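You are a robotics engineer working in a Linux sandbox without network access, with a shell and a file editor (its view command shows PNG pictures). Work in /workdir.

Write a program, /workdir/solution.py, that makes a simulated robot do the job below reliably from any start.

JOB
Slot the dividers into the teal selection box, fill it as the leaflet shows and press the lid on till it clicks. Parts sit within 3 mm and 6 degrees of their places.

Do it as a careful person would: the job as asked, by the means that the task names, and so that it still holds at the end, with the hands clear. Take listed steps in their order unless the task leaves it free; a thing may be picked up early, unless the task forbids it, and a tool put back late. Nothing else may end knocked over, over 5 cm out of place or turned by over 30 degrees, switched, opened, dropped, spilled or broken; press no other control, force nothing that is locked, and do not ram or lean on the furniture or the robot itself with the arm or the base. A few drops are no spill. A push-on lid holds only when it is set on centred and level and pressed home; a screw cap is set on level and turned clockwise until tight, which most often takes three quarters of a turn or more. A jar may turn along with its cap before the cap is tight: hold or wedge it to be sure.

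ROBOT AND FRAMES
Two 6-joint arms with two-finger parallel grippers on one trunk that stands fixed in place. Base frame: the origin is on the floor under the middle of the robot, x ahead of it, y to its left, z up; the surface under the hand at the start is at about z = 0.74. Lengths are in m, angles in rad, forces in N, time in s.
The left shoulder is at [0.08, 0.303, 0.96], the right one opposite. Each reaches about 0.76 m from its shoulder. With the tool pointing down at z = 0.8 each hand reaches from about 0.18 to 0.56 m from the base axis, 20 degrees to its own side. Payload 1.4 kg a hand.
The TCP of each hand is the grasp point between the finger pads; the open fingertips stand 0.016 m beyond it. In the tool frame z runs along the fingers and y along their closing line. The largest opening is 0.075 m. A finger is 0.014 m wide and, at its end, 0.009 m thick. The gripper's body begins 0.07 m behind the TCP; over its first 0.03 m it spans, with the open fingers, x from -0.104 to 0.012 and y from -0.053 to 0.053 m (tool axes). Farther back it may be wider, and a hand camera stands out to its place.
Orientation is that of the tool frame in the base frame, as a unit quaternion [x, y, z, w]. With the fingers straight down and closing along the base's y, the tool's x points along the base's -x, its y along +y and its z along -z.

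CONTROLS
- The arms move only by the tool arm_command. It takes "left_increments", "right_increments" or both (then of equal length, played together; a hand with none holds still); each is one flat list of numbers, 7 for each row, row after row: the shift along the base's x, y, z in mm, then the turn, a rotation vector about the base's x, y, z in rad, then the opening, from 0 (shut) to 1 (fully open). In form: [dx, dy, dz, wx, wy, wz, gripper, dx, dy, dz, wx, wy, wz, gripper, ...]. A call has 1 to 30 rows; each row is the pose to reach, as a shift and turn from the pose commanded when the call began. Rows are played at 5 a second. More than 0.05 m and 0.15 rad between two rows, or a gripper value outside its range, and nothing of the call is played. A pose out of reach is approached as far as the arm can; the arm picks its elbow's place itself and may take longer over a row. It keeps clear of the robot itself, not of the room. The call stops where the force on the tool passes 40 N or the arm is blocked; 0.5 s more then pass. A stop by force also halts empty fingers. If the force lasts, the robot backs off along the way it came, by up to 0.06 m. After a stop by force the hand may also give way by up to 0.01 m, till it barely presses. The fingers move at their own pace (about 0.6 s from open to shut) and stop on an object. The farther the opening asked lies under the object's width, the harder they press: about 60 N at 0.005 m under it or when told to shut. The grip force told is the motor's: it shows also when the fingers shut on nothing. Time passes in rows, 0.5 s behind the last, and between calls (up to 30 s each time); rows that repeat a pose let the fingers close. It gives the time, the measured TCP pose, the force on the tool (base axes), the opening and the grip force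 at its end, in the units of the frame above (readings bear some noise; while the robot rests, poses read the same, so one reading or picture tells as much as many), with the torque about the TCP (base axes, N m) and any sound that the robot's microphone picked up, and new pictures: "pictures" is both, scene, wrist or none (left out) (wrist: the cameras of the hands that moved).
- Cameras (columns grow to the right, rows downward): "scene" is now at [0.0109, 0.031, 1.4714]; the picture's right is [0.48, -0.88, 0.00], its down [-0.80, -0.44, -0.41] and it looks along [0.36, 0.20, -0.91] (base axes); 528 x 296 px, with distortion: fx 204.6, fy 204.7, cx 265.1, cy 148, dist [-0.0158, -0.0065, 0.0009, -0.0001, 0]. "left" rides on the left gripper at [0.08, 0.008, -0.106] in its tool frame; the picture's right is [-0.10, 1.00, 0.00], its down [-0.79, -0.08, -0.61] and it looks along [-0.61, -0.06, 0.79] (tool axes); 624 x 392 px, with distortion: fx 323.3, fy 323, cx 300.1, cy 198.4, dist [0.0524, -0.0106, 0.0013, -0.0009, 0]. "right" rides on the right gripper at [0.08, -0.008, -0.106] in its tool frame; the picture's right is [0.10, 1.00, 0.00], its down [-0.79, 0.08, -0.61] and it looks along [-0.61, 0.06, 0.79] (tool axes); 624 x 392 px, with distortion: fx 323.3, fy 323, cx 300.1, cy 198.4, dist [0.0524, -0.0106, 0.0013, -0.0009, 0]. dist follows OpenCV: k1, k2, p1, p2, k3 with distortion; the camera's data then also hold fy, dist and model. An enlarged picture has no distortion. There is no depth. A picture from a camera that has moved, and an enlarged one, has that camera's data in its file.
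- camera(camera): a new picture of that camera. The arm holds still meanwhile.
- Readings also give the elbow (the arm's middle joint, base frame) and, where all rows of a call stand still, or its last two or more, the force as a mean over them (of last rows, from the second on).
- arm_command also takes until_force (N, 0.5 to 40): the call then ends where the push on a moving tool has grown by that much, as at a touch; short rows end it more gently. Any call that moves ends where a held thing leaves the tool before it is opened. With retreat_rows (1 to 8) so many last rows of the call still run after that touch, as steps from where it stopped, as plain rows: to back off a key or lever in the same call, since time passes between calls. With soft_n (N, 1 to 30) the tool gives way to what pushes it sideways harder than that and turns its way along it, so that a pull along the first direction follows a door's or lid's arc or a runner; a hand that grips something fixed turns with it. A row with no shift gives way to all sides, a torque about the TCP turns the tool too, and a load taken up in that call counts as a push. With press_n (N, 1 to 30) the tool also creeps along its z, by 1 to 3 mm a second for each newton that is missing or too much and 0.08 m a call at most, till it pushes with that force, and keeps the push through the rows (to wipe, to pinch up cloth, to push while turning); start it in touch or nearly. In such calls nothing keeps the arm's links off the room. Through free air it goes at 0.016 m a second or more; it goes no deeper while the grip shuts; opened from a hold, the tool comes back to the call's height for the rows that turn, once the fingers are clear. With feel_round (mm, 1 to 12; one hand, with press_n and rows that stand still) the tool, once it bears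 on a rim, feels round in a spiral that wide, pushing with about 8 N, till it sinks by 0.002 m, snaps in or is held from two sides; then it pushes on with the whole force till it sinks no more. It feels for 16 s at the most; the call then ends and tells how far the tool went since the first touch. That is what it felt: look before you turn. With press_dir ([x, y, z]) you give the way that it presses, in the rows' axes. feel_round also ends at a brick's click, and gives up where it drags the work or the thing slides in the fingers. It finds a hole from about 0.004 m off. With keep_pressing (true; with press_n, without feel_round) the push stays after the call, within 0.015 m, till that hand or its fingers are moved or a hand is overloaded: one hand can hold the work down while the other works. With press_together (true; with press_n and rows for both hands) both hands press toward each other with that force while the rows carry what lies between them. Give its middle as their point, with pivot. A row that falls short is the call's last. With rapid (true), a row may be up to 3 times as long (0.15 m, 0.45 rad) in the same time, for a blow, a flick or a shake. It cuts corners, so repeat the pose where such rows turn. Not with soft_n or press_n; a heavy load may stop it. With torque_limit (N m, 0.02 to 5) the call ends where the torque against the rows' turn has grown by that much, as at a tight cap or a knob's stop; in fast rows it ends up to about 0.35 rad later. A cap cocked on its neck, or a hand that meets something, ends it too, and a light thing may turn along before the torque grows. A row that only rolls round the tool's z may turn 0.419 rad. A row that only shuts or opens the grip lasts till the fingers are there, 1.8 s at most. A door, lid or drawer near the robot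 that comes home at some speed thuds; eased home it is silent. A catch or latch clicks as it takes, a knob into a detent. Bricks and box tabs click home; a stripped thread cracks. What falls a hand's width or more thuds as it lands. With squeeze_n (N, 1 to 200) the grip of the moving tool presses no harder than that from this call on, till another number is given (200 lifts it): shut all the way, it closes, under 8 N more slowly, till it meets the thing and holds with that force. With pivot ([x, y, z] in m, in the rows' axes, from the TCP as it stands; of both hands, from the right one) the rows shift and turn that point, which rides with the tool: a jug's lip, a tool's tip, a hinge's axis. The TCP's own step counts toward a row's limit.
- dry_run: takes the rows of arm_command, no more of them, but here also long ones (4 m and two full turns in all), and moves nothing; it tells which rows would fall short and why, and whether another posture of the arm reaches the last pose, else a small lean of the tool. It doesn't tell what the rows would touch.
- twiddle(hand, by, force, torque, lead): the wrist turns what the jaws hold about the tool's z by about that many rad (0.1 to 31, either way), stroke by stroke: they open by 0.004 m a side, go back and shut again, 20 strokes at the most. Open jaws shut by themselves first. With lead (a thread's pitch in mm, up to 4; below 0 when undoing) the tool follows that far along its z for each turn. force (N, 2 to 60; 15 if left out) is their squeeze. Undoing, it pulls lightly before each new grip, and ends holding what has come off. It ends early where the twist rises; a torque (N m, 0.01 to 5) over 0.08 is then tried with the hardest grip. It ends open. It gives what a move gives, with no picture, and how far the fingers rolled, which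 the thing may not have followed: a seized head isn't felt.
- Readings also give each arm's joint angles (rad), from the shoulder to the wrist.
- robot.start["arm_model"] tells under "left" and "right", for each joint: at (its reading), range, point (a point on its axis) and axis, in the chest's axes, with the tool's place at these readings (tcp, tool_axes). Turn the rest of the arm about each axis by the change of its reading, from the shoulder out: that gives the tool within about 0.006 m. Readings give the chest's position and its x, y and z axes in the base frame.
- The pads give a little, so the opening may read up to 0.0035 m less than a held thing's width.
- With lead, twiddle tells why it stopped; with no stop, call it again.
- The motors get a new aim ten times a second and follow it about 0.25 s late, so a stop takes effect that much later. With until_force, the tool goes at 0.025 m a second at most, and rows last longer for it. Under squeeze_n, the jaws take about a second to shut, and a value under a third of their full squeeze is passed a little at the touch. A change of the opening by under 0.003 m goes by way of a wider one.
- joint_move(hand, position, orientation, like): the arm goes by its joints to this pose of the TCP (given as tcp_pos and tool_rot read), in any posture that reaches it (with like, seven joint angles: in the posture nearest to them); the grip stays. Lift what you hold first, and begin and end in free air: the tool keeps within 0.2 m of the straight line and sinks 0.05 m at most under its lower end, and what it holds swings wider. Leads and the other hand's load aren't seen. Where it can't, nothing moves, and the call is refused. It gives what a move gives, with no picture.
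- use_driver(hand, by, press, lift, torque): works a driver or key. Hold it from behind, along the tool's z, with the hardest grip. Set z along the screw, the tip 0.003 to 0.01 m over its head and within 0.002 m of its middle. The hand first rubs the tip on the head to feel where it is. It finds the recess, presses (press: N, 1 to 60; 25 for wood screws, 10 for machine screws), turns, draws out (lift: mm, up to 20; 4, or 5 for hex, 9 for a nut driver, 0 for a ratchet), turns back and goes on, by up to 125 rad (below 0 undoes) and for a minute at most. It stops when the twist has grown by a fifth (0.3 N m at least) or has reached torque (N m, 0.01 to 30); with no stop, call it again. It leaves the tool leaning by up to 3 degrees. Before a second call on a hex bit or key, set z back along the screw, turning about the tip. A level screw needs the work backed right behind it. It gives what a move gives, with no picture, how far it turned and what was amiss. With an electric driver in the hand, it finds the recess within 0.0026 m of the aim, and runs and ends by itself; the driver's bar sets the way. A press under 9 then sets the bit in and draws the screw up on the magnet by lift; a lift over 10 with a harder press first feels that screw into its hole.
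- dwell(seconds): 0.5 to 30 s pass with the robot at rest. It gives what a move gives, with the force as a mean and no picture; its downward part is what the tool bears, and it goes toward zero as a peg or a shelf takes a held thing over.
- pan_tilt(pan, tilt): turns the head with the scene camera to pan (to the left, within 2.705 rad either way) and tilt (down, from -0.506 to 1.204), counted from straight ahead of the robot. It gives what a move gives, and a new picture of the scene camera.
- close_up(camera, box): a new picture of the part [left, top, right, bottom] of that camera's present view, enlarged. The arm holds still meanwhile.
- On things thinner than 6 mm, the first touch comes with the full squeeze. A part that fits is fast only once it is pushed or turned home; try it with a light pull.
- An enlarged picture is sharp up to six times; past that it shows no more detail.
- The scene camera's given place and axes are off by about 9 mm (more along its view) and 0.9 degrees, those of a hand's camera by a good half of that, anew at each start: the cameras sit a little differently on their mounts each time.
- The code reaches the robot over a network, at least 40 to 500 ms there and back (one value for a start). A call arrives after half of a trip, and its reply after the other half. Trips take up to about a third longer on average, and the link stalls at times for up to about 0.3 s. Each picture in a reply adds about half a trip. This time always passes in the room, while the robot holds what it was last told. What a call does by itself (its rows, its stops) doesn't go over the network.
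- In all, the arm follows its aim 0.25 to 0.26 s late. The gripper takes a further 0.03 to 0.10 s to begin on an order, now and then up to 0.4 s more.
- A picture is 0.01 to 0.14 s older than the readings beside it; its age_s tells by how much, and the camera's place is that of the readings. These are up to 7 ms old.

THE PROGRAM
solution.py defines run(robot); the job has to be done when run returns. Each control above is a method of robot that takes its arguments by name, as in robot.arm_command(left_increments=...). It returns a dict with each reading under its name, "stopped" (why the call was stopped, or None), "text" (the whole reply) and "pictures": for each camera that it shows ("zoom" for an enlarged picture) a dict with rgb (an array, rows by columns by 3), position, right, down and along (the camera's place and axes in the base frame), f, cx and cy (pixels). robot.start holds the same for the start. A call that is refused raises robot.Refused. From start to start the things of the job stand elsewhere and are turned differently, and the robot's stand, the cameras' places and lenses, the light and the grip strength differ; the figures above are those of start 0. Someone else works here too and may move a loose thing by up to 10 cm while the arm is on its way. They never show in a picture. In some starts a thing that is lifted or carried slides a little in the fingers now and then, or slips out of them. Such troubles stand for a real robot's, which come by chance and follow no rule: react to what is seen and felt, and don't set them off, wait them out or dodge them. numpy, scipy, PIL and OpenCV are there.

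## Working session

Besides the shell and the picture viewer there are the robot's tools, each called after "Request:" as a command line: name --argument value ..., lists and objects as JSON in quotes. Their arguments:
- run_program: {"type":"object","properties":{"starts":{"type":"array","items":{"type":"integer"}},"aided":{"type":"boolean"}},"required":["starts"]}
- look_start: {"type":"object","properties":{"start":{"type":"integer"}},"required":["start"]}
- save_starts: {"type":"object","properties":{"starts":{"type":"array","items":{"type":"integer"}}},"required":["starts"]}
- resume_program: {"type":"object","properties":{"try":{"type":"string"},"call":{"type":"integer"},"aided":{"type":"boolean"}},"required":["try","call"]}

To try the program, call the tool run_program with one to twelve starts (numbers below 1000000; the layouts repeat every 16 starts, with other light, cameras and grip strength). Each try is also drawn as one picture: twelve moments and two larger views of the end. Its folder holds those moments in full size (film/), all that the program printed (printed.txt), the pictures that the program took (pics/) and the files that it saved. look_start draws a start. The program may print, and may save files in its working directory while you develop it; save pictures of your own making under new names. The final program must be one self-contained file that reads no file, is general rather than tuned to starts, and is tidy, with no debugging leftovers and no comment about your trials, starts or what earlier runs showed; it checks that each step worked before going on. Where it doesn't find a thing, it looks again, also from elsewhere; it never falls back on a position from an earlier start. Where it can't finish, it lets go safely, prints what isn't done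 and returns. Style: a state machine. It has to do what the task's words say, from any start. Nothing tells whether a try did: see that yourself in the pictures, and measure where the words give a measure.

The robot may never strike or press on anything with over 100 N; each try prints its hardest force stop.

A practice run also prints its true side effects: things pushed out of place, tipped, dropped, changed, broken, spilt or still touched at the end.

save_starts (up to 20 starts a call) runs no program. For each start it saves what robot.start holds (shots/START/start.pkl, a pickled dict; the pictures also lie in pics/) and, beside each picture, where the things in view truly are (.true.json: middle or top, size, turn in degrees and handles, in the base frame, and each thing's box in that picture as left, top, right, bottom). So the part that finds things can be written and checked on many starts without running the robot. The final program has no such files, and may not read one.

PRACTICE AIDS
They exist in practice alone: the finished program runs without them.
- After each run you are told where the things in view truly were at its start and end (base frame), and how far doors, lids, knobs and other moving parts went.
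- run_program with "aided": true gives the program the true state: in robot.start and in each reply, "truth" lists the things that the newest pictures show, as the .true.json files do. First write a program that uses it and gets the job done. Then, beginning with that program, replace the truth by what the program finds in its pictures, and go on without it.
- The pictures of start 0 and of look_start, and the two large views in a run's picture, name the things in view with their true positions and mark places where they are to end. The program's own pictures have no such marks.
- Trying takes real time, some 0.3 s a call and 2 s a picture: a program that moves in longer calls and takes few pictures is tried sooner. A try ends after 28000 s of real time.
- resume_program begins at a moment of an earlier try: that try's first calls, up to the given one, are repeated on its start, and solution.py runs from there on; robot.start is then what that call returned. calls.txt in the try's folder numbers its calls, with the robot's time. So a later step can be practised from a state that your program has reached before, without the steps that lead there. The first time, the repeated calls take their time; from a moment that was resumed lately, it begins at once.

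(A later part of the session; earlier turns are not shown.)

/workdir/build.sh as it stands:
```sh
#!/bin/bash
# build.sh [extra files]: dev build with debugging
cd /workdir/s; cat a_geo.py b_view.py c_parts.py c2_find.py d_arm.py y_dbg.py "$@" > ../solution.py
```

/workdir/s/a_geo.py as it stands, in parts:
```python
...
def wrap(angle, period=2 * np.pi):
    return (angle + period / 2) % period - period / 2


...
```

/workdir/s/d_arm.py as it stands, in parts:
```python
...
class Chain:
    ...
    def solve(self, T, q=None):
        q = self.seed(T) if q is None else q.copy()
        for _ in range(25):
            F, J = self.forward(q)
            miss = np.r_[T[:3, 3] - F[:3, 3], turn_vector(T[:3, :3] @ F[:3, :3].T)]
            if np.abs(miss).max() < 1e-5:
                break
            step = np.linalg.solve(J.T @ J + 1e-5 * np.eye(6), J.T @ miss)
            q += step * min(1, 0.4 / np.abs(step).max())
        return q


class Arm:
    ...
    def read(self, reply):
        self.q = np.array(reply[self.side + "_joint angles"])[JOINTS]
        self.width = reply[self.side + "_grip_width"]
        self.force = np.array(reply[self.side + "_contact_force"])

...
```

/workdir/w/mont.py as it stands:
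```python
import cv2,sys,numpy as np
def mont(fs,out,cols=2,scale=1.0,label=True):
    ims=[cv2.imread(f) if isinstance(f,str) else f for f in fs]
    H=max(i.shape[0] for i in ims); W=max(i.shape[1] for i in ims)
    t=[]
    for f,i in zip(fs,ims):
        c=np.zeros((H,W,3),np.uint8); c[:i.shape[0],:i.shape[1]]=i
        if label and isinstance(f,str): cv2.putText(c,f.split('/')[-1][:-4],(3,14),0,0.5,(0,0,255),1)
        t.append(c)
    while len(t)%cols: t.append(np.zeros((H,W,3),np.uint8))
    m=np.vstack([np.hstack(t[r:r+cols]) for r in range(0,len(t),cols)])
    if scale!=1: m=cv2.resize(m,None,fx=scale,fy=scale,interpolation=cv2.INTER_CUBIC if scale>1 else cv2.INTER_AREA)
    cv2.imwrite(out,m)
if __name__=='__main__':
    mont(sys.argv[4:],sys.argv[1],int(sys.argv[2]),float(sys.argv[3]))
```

View /workdir/runs/024_start13/film.png

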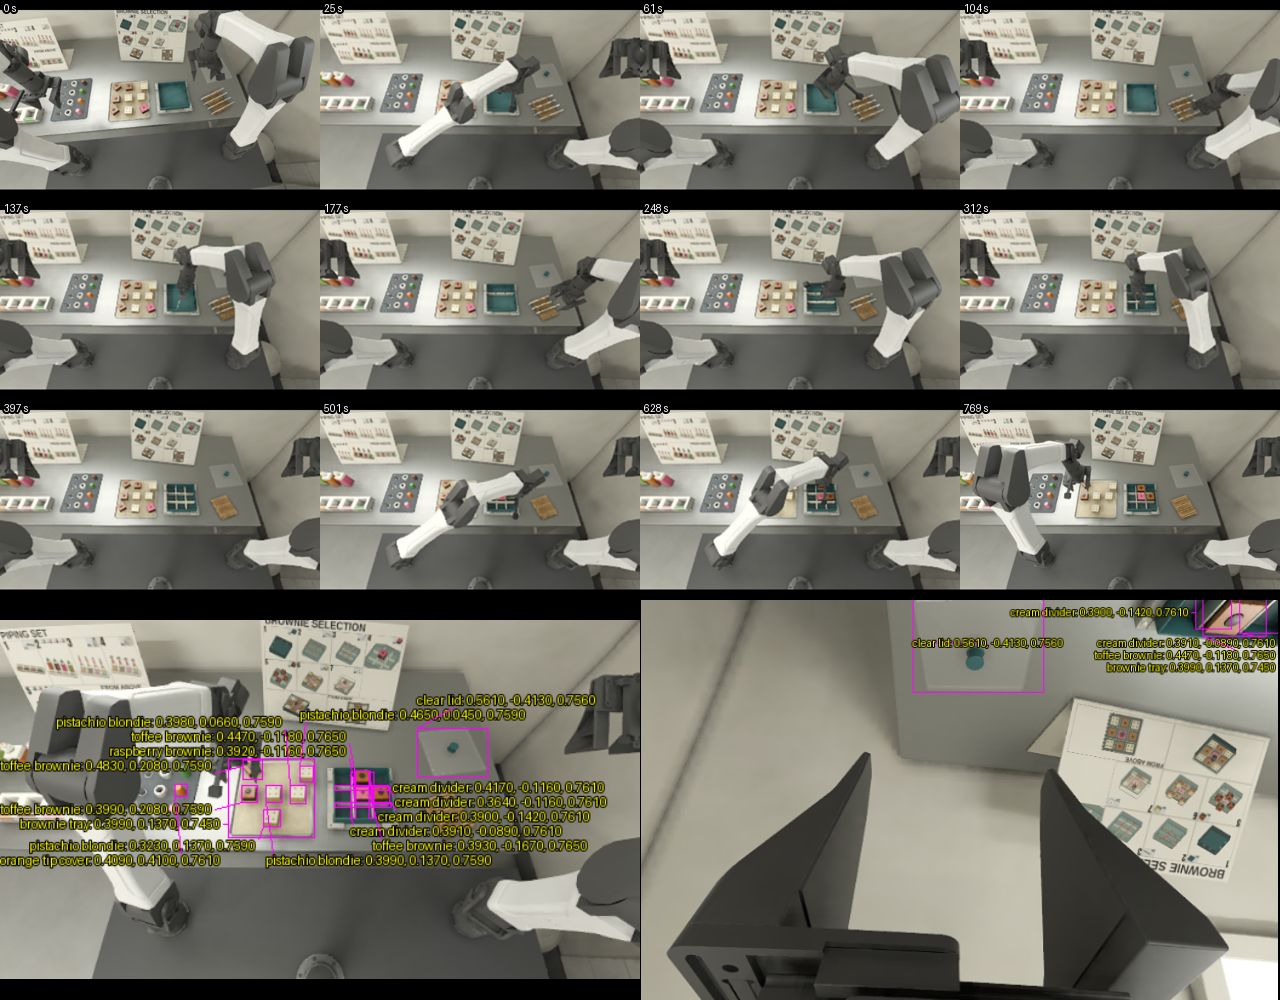

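```bash
cd /workdir && ls runs | tail -30; ls runs/024_start13 | head -20; cat runs/024_start13/dbg.txt | tail -120; cat w/mod.py w/t6.py w/tp.py
```

```text
006_start3
007_start0
007_start3
008_start1
009_start1
010_start1
010_start2
010_start8
011_start0
012_start1
013_start1
014_start1
015_start1
016_start1
017_start103
017_start105
017_start108
017_start109
017_start110
017_start111
017_start96
017_start99
018_start1
019_start1
020_start1
021_start14
022_start0
023_start1
024_start0
024_start13
calls.txt
dbg.txt
film
film.png
fit006_001.jpg
fit016_002.jpg
fit016_003.jpg
fit016_004.jpg
fit016_005.jpg
fit016_006.jpg
fit016_007.jpg
fit030_008.jpg
fit030_009.jpg
fit030_010.jpg
fit030_011.jpg
fit030_012.jpg
fit030_013.jpg
fit030_014.jpg
fit037_015.jpg
fit037_016.jpg
247 box left [ 0.6 -0.3  0.1 -0.5 -0.5 -0.7] share 0.91 n 78 s 0.8
247 lowered [  1.3  -2.6  14.1 -20.2 -16.7   1.1] [0.4 0.9 3.1]
248 -- carry
249 held [-0.3  0.   0.2  2.2  2.3 -0. ] share 0.86 n 51 w 34.3
250 -- align
251 settle left [ 0.5 -4.9 -0.5  0.9  1.6 -1. ] [-1.7 -0.5 -2.2  2.2 -4.  -0.3]
252 held [-0.  -0.  -0.  -1.   3.6  1. ] share 0.86 n 51 w 34.3
252 box left [ 0.1 -0.6 -0.  -0.9 -0.7 -1.3] share 0.94 n 93 s 0.7
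252   align [ 0.7 -0.2 46.5 -2.9 -0.6  0.7]
252 -- lower
254 box left [ 0.  -0.4 -0.5  0.5  0.7 -2.9] share 0.89 n 73 s 1.1
254 lowered [  0.8  -2.3  10.7 -16.6 -12.5  -0.6] [ 1.7 -0.5  2. ]
254 -- let_go
256 -- inspect
259 box left [ 1.7 -0.4  1.4 -3.  -3.8  1.5] share 0.86 n 95 s 1.4
259 inspect [ 1.7 -2.2  1.   0.5 -3.5 11.9] share 0.79
259 -- choose
259 == 7 toffee brownie left [492.6 207.2 773.8] yaw 36>-0 pitch 0.1 short 5.5
259 -- scout
261 confirm [490.1 209.2 773.5] [488.7 208.4 773.8] share 0.94 n 80
261 confirm [406.1 209.2 773.5] [404.8 208.6 773.3] share 0.86 n 19
261 confirm [464.6 189.7 773.5] [467.7 190.9 772.7] share 0.38 n 32
261 found []
261 scout: gone
261 -- choose
261 == 7 toffee brownie right [ 312.1 -371.   774.3] yaw 21>-0 pitch 0.0 short 5.5
261 -- scout
265 confirm [ 368.1 -402.   773.5] [ 362.2 -402.8  773.5] share 0.39 n 19
265 confirm [ 306.6 -349.5  773.5] [ 304.9 -347.8  772.5] share 0.65 n 47
265 confirm [ 354.6 -333.   773.5] [ 353.7 -330.1  774.8] share 0.65 n 47
265 confirm [ 323.1 -394.5  773.5] [ 321.5 -392.2  773.1] share 0.54 n 46
265 confirm [ 281.1 -405.   773.5] [ 282.8 -402.5  773.5] share 0.22 n 10
265 found [('toffee ', [305, -348, 772]), ('toffee ', [354, -330, 775])]
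265 scout: gone
265 -- choose
265 == 7 toffee brownie right [ 353.7 -330.1  774.8] yaw 21>-0 pitch 0.0 short 5.5
265 -- scout
267 confirm [ 297.2 -349.1  773.5] [ 298.2 -347.5  773.2] share 0.63 n 19
267 confirm [ 310.7 -376.1  773.5] [ 309.4 -370.4  773.8] share 0.41 n 12
267 confirm [ 360.2 -323.6  773.5] [ 359.  -326.4  773. ] share 0.36 n 26
267 confirm [ 340.7 -406.1  773.5] [ 339.1 -400.2  772.7] share 0.21 n 12
267 found []
267 scout: gone
267 -- choose
267 == 7 toffee brownie right [ 304.9 -347.8  772.5] yaw 20>-0 pitch 0.0 short 5.5
267 -- scout
269 confirm [ 363.9 -381.8  773.5] [ 357.1 -377.9  774. ] share 0.46 n 23
269 confirm [ 306.9 -347.3  773.5] [ 304.9 -345.8  773.8] share 0.48 n 41
269 confirm [ 357.9 -336.8  773.5] [ 358.  -339.7  773.4] share 0.30 n 29
269 confirm [ 284.4 -408.8  773.5] [ 287.9 -403.4  773.1] share 0.49 n 22
269 confirm [ 323.4 -390.8  773.5] [ 322.  -390.5  773.1] share 0.61 n 44
269 found []
269 scout: gone
269 -- choose
269 no plan for toffee brownie 0
269 -- survey
276 confirm [ 397.5 -116.   773.5] [ 400.5 -116.9  773.4] share 1.00 n 98
276 confirm [345.  401.5 773.5] [352.2 397.8 773.6] share 0.33 n 24
276 confirm [405.  208.  773.5] [405.1 207.8 774. ] share 0.98 n 96
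276 confirm [489.  209.5 773.5] [489.3 208.  773.6] share 0.93 n 91
276 confirm [ 400.5 -168.5  773.5] [ 400.4 -168.2  774. ] share 0.70 n 69
276 confirm [ 456.  -119.   773.5] [ 455.4 -119.2  773.4] share 0.91 n 89
276 confirm [ 306.  -323.   773.5] [ 305.8 -330.5  773.6] share 0.65 n 64
276 confirm [ 327.  -381.5  773.5] [ 324.5 -380.4  773.2] share 0.64 n 63
276 confirm [ 363.  -299.   773.5] [ 364.9 -303.5  773.4] share 0.47 n 34
276 confirm [ 387.  -141.5  773.5] [ 388.8 -141.4  773.5] share 0.43 n 37
276 confirm [430.5  44.5 773.5] [430.9  43.7 773.8] share 0.40 n 29
276 confirm [405.   67.  773.5] [404.3  66.  773.6] share 1.00 n 84
276 confirm [405.  137.5 773.5] [405.4 137.2 772.9] share 0.94 n 103
276 confirm [471.   46.  773.5] [470.9  45.  773.8] share 1.00 n 84
276 confirm [330.  139.  773.5] [328.9 137.8 773.1] share 0.94 n 103
276 found [('toffee ', [405, 208, 774]), ('toffee ', [489, 208, 774]), ('pistach', [404, 66, 774]), ('pistach', [405, 137, 773]), ('pistach', [471, 45, 774]), ('pistach', [329, 138, 773])]
276 confirm [ 562.5 -411.5  773.5] [ 564.3 -413.3  773.1] share 1.00 n 32
276 confirm [463.5 395.5 773.5] [474.9 406.2 773.7] share 0.38 n 12
276 confirm [457.5 -63.5 773.5] [448.5 -71.7 773.9] share 0.28 n 9
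276 found [('lid', [564, -413, 773])]
276 survey ['lid', 'toffee ', 'toffee ', 'pistach', 'pistach', 'pistach', 'pistach']
276 -- choose
276 == 7 toffee brownie left [405.1 207.8 774. ] yaw 0>-0 pitch 0.1 short 5.5
276 -- scout
278 confirm [405.6 209.8 773.5] [405.  208.8 773.3] share 1.00 n 85
278 confirm [488.1 209.8 773.5] [489.3 208.7 772. ] share 0.99 n 97
278 confirm [404.1 137.8 773.5] [404.4 137.5 773.8] share 0.98 n 108
278 found [('pistach', [404, 138, 774])]
278 scout: gone
278 -- choose
278 no plan for toffee brownie 0
278 -- survey
285 confirm [ 397.5 -116.   773.5] [ 400.5 -116.9  773.4] share 1.00 n 98
285 confirm [345.  401.5 773.5] [351.7 398.1 773.5] share 0.38 n 27
285 confirm [405.  208.  773.5] [405.1 207.8 774. ] share 0.98 n 96
285 confirm [489.  208.  773.5] [489.3 208.1 773.4] share 0.89 n 87
285 confirm [ 400.5 -168.5  773.5] [ 400.4 -168.2  774. ] share 0.70 n 69
285 confirm [ 456.  -119.   773.5] [ 455.3 -119.   773.6] share 0.88 n 86
285 confirm [ 306.  -323.   773.5] [ 305.9 -330.6  773.6] share 0.69 n 68
285 confirm [ 327.  -381.5  773.5] [ 324.5 -380.5  773.2] share 0.58 n 57
285 confirm [ 363.  -299.   773.5] [ 365.  -303.5  773.4] share 0.46 n 33
285 confirm [430.5  44.5 773.5] [431.   43.6 773.7] share 0.42 n 30
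285 confirm [ 387.  -141.5  773.5] [ 388.9 -141.4  773.4] share 0.45 n 39
285 confirm [405.   67.  773.5] [404.2  66.  773.6] share 1.00 n 84
285 confirm [405.  137.5 773.5] [405.3 137.2 773. ] share 0.93 n 102
285 confirm [471.   46.  773.5] [470.9  45.  773.7] share 0.99 n 83
285 confirm [330.  139.  773.5] [328.9 137.8 773. ] share 0.96 n 106
285 found [('toffee ', [405, 208, 774]), ('toffee ', [489, 208, 773]), ('pistach', [404, 66, 774]), ('pistach', [405, 137, 773]), ('pistach', [471, 45, 774]), ('pistach', [329, 138, 773])]
285 confirm [ 562.5 -411.5  773.5] [ 564.3 -413.2  773.1] share 1.00 n 32
285 confirm [463.5 395.5 773.5] [475.2 406.  773.7] share 0.44 n 14
285 confirm [457.5 -63.5 773.5] [448.5 -71.7 773.9] share 0.28 n 9
285 found [('lid', [564, -413, 773])]
285 survey ['lid', 'toffee ', 'toffee ', 'pistach', 'pistach', 'pistach', 'pistach']
285 -- choose
285 == 7 toffee brownie left [405.1 207.8 774. ] yaw 0>-0 pitch 0.1 short 5.5
285 -- scout
287 confirm [407.1 209.8 773.5] [406.4 208.7 773.6] share 1.00 n 85
287 confirm [489.6 209.8 773.5] [490.7 208.6 772.7] share 0.98 n 96
287 confirm [405.6 137.8 773.5] [405.7 137.4 774.4] share 1.00 n 110
287 found [('pistach', [406, 137, 774])]
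287 scout: gone
287 -- choose
287 no plan for toffee brownie 0
287 -- give_up
import sys,glob,pickle; sys.path.insert(0,'/workdir/w')
exec(''.join(open(f'/workdir/s/{f}.py').read() for f in ('a_geo','b_view','c_parts','c2_find','y_dbg')))
from mont import mont
DBG['draw']=False
def kept(run):
    out=[]
    for c,t,k in pickle.load(open(f'/workdir/runs/{run}/keep.pkl','rb')):
        if 'pic' not in k: continue
        v=View(k['pic']); v.tag=t; v.k=k; v.call=c
        if 'pose' in k: v.pose=k['pose']
        if 'hidden' in k: v.hidden=k['hidden']
        out.append(v)
    return out
def overlay(view,T,model,k=1):
    im=cv2.resize(np.clip(view.rgb[...,::-1],0,255).astype(np.uint8),None,fx=k,fy=k,interpolation=cv2.INTER_CUBIC)
    for e in model(inverse(T)[:3,3]):
        if not len(e.points): continue
        for p in view.project(apply(T,e.points)): cv2.circle(im,tuple(np.round((p+.5)*k-.5).astype(int).tolist()),1,(0,0,255),-1)
        P,h,a,n=trace(view,T,e,2); m=np.abs(np.sum((view.project(apply(T,P))-h)*a,1))<1
        for p in h[m]: cv2.circle(im,tuple(np.round((p+.5)*k-.5).astype(int).tolist()),1,(255,0,0),-1)
    return im
def bundle(views,Ts,make,x,sig,doubts,reaches=(10,6,4,3,2)):
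    x=np.array(x,float); x0=x.copy(); n=len(x); T0=list(Ts); Ts=list(Ts)
    for reach in reaches:
        obs=[]
        for v,T in zip(views,Ts):
            eye=inverse(T)[:3,3]; idx=[];H=[];A=[];off=0
            for e in make(x)(eye):
                P,h,a,c=trace(v,T,e,reach)
                ii=[np.argmin(np.abs(e.points-p).sum(1)) for p in P]; idx+=[off+i for i in ii]; H+=list(h); A+=list(a); off+=len(e.points)
            obs.append((eye,np.array(idx),np.array(H),np.array(A)))
        def F(x,Ts): return np.concatenate([np.sum((v.project(apply(T,np.concatenate([e.points for e in make(x)(o[0])])[o[1]]))-o[2])*o[3],1) for v,T,o in zip(views,Ts,obs)])
        for it in range(4):
            G=lambda d: F(x+d[:n],[T@from_twist(d[n+6*i:n+6*i+6]) for i,T in enumerate(Ts)])
            N=n+6*len(Ts); e=G(np.zeros(N)); J=np.array([(G(d*1e-5)-e)/1e-5 for d in np.eye(N)]).T; sc=max(reach/4,.5); w=1/(1+(e/sc)**2)/sc**2/2
            Pr=np.zeros((N,N)); Pr[:n,:n]=np.diag(1/np.array(sig,float)**2); d0=np.r_[x-x0,np.concatenate([to_twist(inverse(a)@b) for a,b in zip(T0,Ts)])]
            for i in range(len(Ts)): Pr[n+6*i:n+6*i+6,n+6*i:n+6*i+6]=np.linalg.inv(doubts[i])
            C=np.linalg.inv(J.T@(J*w[:,None])+Pr); d=-C@(J.T@(w*e)+Pr@d0); x=x+d[:n]; Ts=[T@from_twist(d[n+6*i:n+6*i+6]) for i,T in enumerate(Ts)]
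    print('x',np.round(x,2).tolist(),'sd',np.round(np.sqrt(np.diag(C))[:n],2).tolist(),'med %.2f'%np.median(np.abs(e)))
    for a,b in zip(T0,Ts): print('   ',to_twist(inverse(a)@b)*1000)
    return x,Ts
import sys,pickle,time; sys.path.insert(0,'/workdir')
from solution import *
np.set_printoptions(precision=2)
def load(p):
    class R:
        def dwell(s,**k): return pickle.load(open('/workdir/shots/0/start.pkl','rb'))
    return dbg_resume(R(),p)
if __name__=='__main__':
    j=load('/workdir/runs/024_start13/state204.pkl'); L=j.arms[0]; print(L.chain.limits.T)
    for cell,yaw in (((0,0),0),((1,0),0),((0,-1),0),((0,-1),-1.57),((1,-1),-1.57),((1,-1),0)):
      for pitch in (0.3,0.5,0.6,0.7,0.8,0.9):
        T=j.box@level([cell[0]*CELL,cell[1]*CELL,0.04],yaw)@TOFFEE.hand_on(pitch); q=L.joints_for(T); J=L.chain.forward(q)[1]
        print(cell,yaw,pitch,q,'slack %.2f'%L.slack(T),'dq/dx',np.abs(np.linalg.inv(J)[:,:3]).max().round(1))
    j=load('/workdir/runs/024_start0/state037.pkl'); R=j.arms[1]
    for p in j.loose:
        if p.kind is NOTCH_UP:
            for T in p.kind.turns:
                H=p.pose@T@p.kind.hand_on(0); print(p.pose[:3,3],R.slack(H),R.intrusion(H,.022),R.chain.forward(R.joints_for(H))[0][:3,3]*1000)
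    for T in NOTCH_UP.turns:
        H=j.box@LEAFLET[0].pose@T@p.kind.hand_on(0); print(R.slack(H),R.intrusion(H,.018), R.slack(raised(H,.06)))
import sys,pickle,time; sys.path.insert(0,'/workdir')
from solution import *
class R: pass
for n,(bx,by) in ((8,(0.29,-0.015)),(6,(0.39,-0.115)),(4,(0.39,0.085))):
    r=R(); r.start=pickle.load(open(f'/workdir/shots/{n}/start.pkl','rb')); L,Rt=Arm(r,'left'),Arm(r,'right'); box=level([bx,by,BOX_TOP])
    for g in LEAFLET:
        p=Part(g.kind,level([bx+0.05,by+0.25,0.774],0.3) if g.kind in BROWNIES else level([bx+.15,by-0.25,0.773],.3) if g.kind is LID else level([bx-0.04,by-0.25,0.77],1.5))
        t=time.time(); m=plan_move([L if g.kind in BROWNIES else Rt],[p],[p],box@g.pose,box)
        print(n,g.kind.name[:7],g.pose[:2,3]*1000,m and ('%.0f>%.0f p%.1f s%.1f'%(np.degrees(yaw_of(m.pick)),np.degrees(yaw_of(m.place)),m.pitch,m.short*1000)),'%.1fs'%(time.time()-t))
```

```bash
cd /workdir && python3 - <<'E'
import re
p='s/d_arm.py'; s=open(p).read()
s=s.replace("""            q += step * min(1, 0.4 / np.abs(step).max())
        return q""","""            q += step * min(1, 0.4 / np.abs(step).max())
        return np.r_[q[:5], wrap(q[5])]""")
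open(p,'w').write(s)
E
./build.sh e_job.py; python3 w/t6.py; tail -30 runs/024_start0/printed.txt | cut -c1-300; ls shots; ls shots/1 shots/1/pics
```

```text
[[-2.58 -1.54  0.03 -1.54  0.03 -2.06]
 [ 3.02  2.06  3.05  1.54  3.11  2.06]]
(0, 0) 0 0.3 [0.9  1.11 0.7  1.13 1.76 0.91] slack 0.40 dq/dx 13.2
(0, 0) 0 0.5 [0.96 0.93 1.07 0.83 1.94 0.93] slack 0.70 dq/dx 7.9
(0, 0) 0 0.6 [0.99 0.87 1.21 0.71 2.02 0.94] slack 0.83 dq/dx 7.1
(0, 0) 0 0.7 [1.02 0.83 1.32 0.58 2.11 0.94] slack 0.95 dq/dx 6.6
(0, 0) 0 0.8 [1.05 0.79 1.42 0.46 2.21 0.93] slack 0.90 dq/dx 6.3
(0, 0) 0 0.9 [1.08 0.77 1.51 0.33 2.3  0.91] slack 0.81 dq/dx 6.0
(1, 0) 0 0.3 [ 0.83  1.5  -0.06  1.49  1.75  0.84] slack -1.00 dq/dx 19.2
(1, 0) 0 0.5 [0.88 1.11 0.74 0.96 1.91 0.85] slack 0.58 dq/dx 12.3
(1, 0) 0 0.6 [0.91 1.01 0.95 0.78 1.99 0.85] slack 0.76 dq/dx 8.9
(1, 0) 0 0.7 [0.93 0.94 1.11 0.62 2.08 0.84] slack 0.91 dq/dx 7.6
(1, 0) 0 0.8 [0.96 0.89 1.25 0.47 2.16 0.83] slack 0.94 dq/dx 6.8
(1, 0) 0 0.9 [0.98 0.86 1.36 0.32 2.25 0.8 ] slack 0.86 dq/dx 6.4
(0, -1) 0 0.3 [0.96 1.18 0.58 1.19 1.77 0.97] slack -1.00 dq/dx 18.5
(0, -1) 0 0.5 [1.01 1.42 0.09 1.34 1.95 0.99] slack -1.00 dq/dx 44.8
(0, -1) 0 0.6 [1.04 1.14 0.68 0.98 2.04 0.99] slack 0.55 dq/dx 15.6
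(0, -1) 0 0.7 [1.07 1.06 0.87 0.83 2.13 0.99] slack 0.71 dq/dx 11.2
(0, -1) 0 0.8 [1.1  1.01 1.01 0.69 2.23 0.98] slack 0.85 dq/dx 9.4
(0, -1) 0 0.9 [1.12 0.97 1.13 0.55 2.32 0.96] slack 0.79 dq/dx 8.4
(0, -1) -1.57 0.3 [ 0.93  1.26  0.43  1.2   1.36 -0.58] slack -1.00 dq/dx 31.8
(0, -1) -1.57 0.5 [ 0.89  1.07  0.81  0.84  1.23 -0.58] slack 0.69 dq/dx 10.1
(0, -1) -1.57 0.6 [ 0.87  0.96  1.05  0.63  1.17 -0.57] slack 0.91 dq/dx 7.0
(0, -1) -1.57 0.7 [ 0.85  0.89  1.23  0.44  1.11 -0.55] slack 1.07 dq/dx 5.7
(0, -1) -1.57 0.8 [ 0.83  0.84  1.38  0.25  1.04 -0.53] slack 1.01 dq/dx 5.1
(0, -1) -1.57 0.9 [ 0.81  0.8   1.51  0.07  0.98 -0.49] slack 0.94 dq/dx 4.8
(1, -1) -1.57 0.3 [ 0.86  1.49 -0.02  1.43  1.34 -0.65] slack -1.00 dq/dx 21.7
(1, -1) -1.57 0.5 [ 0.82  1.46  0.05  1.24  1.21 -0.65] slack -1.00 dq/dx 28.1
(1, -1) -1.57 0.6 [ 0.8   1.23  0.53  0.91  1.14 -0.64] slack 0.49 dq/dx 19.6
(1, -1) -1.57 0.7 [ 0.78  1.08  0.86  0.65  1.07 -0.62] slack 0.83 dq/dx 9.4
(1, -1) -1.57 0.8 [ 0.76  1.    1.07  0.44  1.   -0.6 ] slack 0.96 dq/dx 7.4
(1, -1) -1.57 0.9 [ 0.73  0.95  1.22  0.24  0.93 -0.56] slack 0.89 dq/dx 6.4
(1, -1) 0 0.3 [0.89 1.41 0.14 1.39 1.76 0.9 ] slack -1.00 dq/dx 60.9
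(1, -1) 0 0.5 [0.94 1.31 0.36 1.16 1.93 0.91] slack -1.00 dq/dx 52.3
(1, -1) 0 0.6 [0.96 1.25 0.49 1.03 2.01 0.91] slack -1.00 dq/dx 26.0
(1, -1) 0 0.7 [0.99 1.28 0.45 0.98 2.1  0.9 ] slack 0.41 dq/dx 32.2
(1, -1) 0 0.8 [1.01 1.14 0.76 0.74 2.19 0.88] slack 0.73 dq/dx 13.2
(1, -1) 0 0.9 [1.04 1.08 0.94 0.56 2.28 0.86] slack 0.83 dq/dx 10.1
[ 0.23 -0.15  0.77] 0.6447363202634251 0.009080147236575659 [ 221.07 -134.76  774.91]
[ 0.23 -0.15  0.77] -0.21356761819940084 0.011110904375992797 [ 226.31 -136.49  777.36]
[ 0.19 -0.15  0.77] 0.5721062228734599 0.04280937390632142 [ 186.95 -131.86  775.01]
[ 0.19 -0.15  0.77] -0.3388135819514635 0.044700523129999725 [ 192.37 -133.17  777.75]
0.520869555127881 0.0 0.3386506597478389
-0.47622569878683807 0.0 -0.4745270068952441
6 scene box [ 1.4 -1.6  3.9 -6.5  4.5 -0.5] share 0.92
16 mount left [ 4.3  5.4 -1.7 -5.6  1.3  5.4] share 1.00
30 mount right [ 6.4 -1.7 -3.4  4.9 -0.1  1.7] share 0.95
37 survey ['lid', 'notch-d', 'notch-d', 'notch-u', 'notch-u', 'raspber', 'toffee ', 'toffee ', 'toffee ', 'toffee ', 'pistach', 'pistach', 'pistach', 'pistach']
37 no plan for notch-up divider 2
43 survey ['lid', 'notch-d', 'notch-d', 'notch-u', 'notch-u', 'raspber', 'toffee ', 'toffee ', 'toffee ', 'toffee ', 'pistach', 'pistach', 'pistach', 'pistach']
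43 no plan for notch-up divider 2
49 survey ['lid', 'notch-d', 'notch-d', 'notch-u', 'notch-u', 'raspber', 'toffee ', 'toffee ', 'toffee ', 'toffee ', 'pistach', 'pistach', 'pistach', 'pistach']
49 no plan for notch-up divider 2
Not done: notch-up divider, notch-up divider, notch-down divider, notch-down divider, raspberry brownie, toffee brownie, toffee brownie, toffee brownie, toffee brownie, pistachio blondie, pistachio blondie, pistachio blondie, pistachio blondie, lid
0
1
10
11
12
13
14
15
2
3
4
5
6
7
8
9
shots/1:
pics
start.pkl

shots/1/pics:
000_left.json
000_left.png
000_left.true.json
000_right.json
000_right.png
000_right.true.json
000_scene.json
000_scene.png
000_scene.true.json
```

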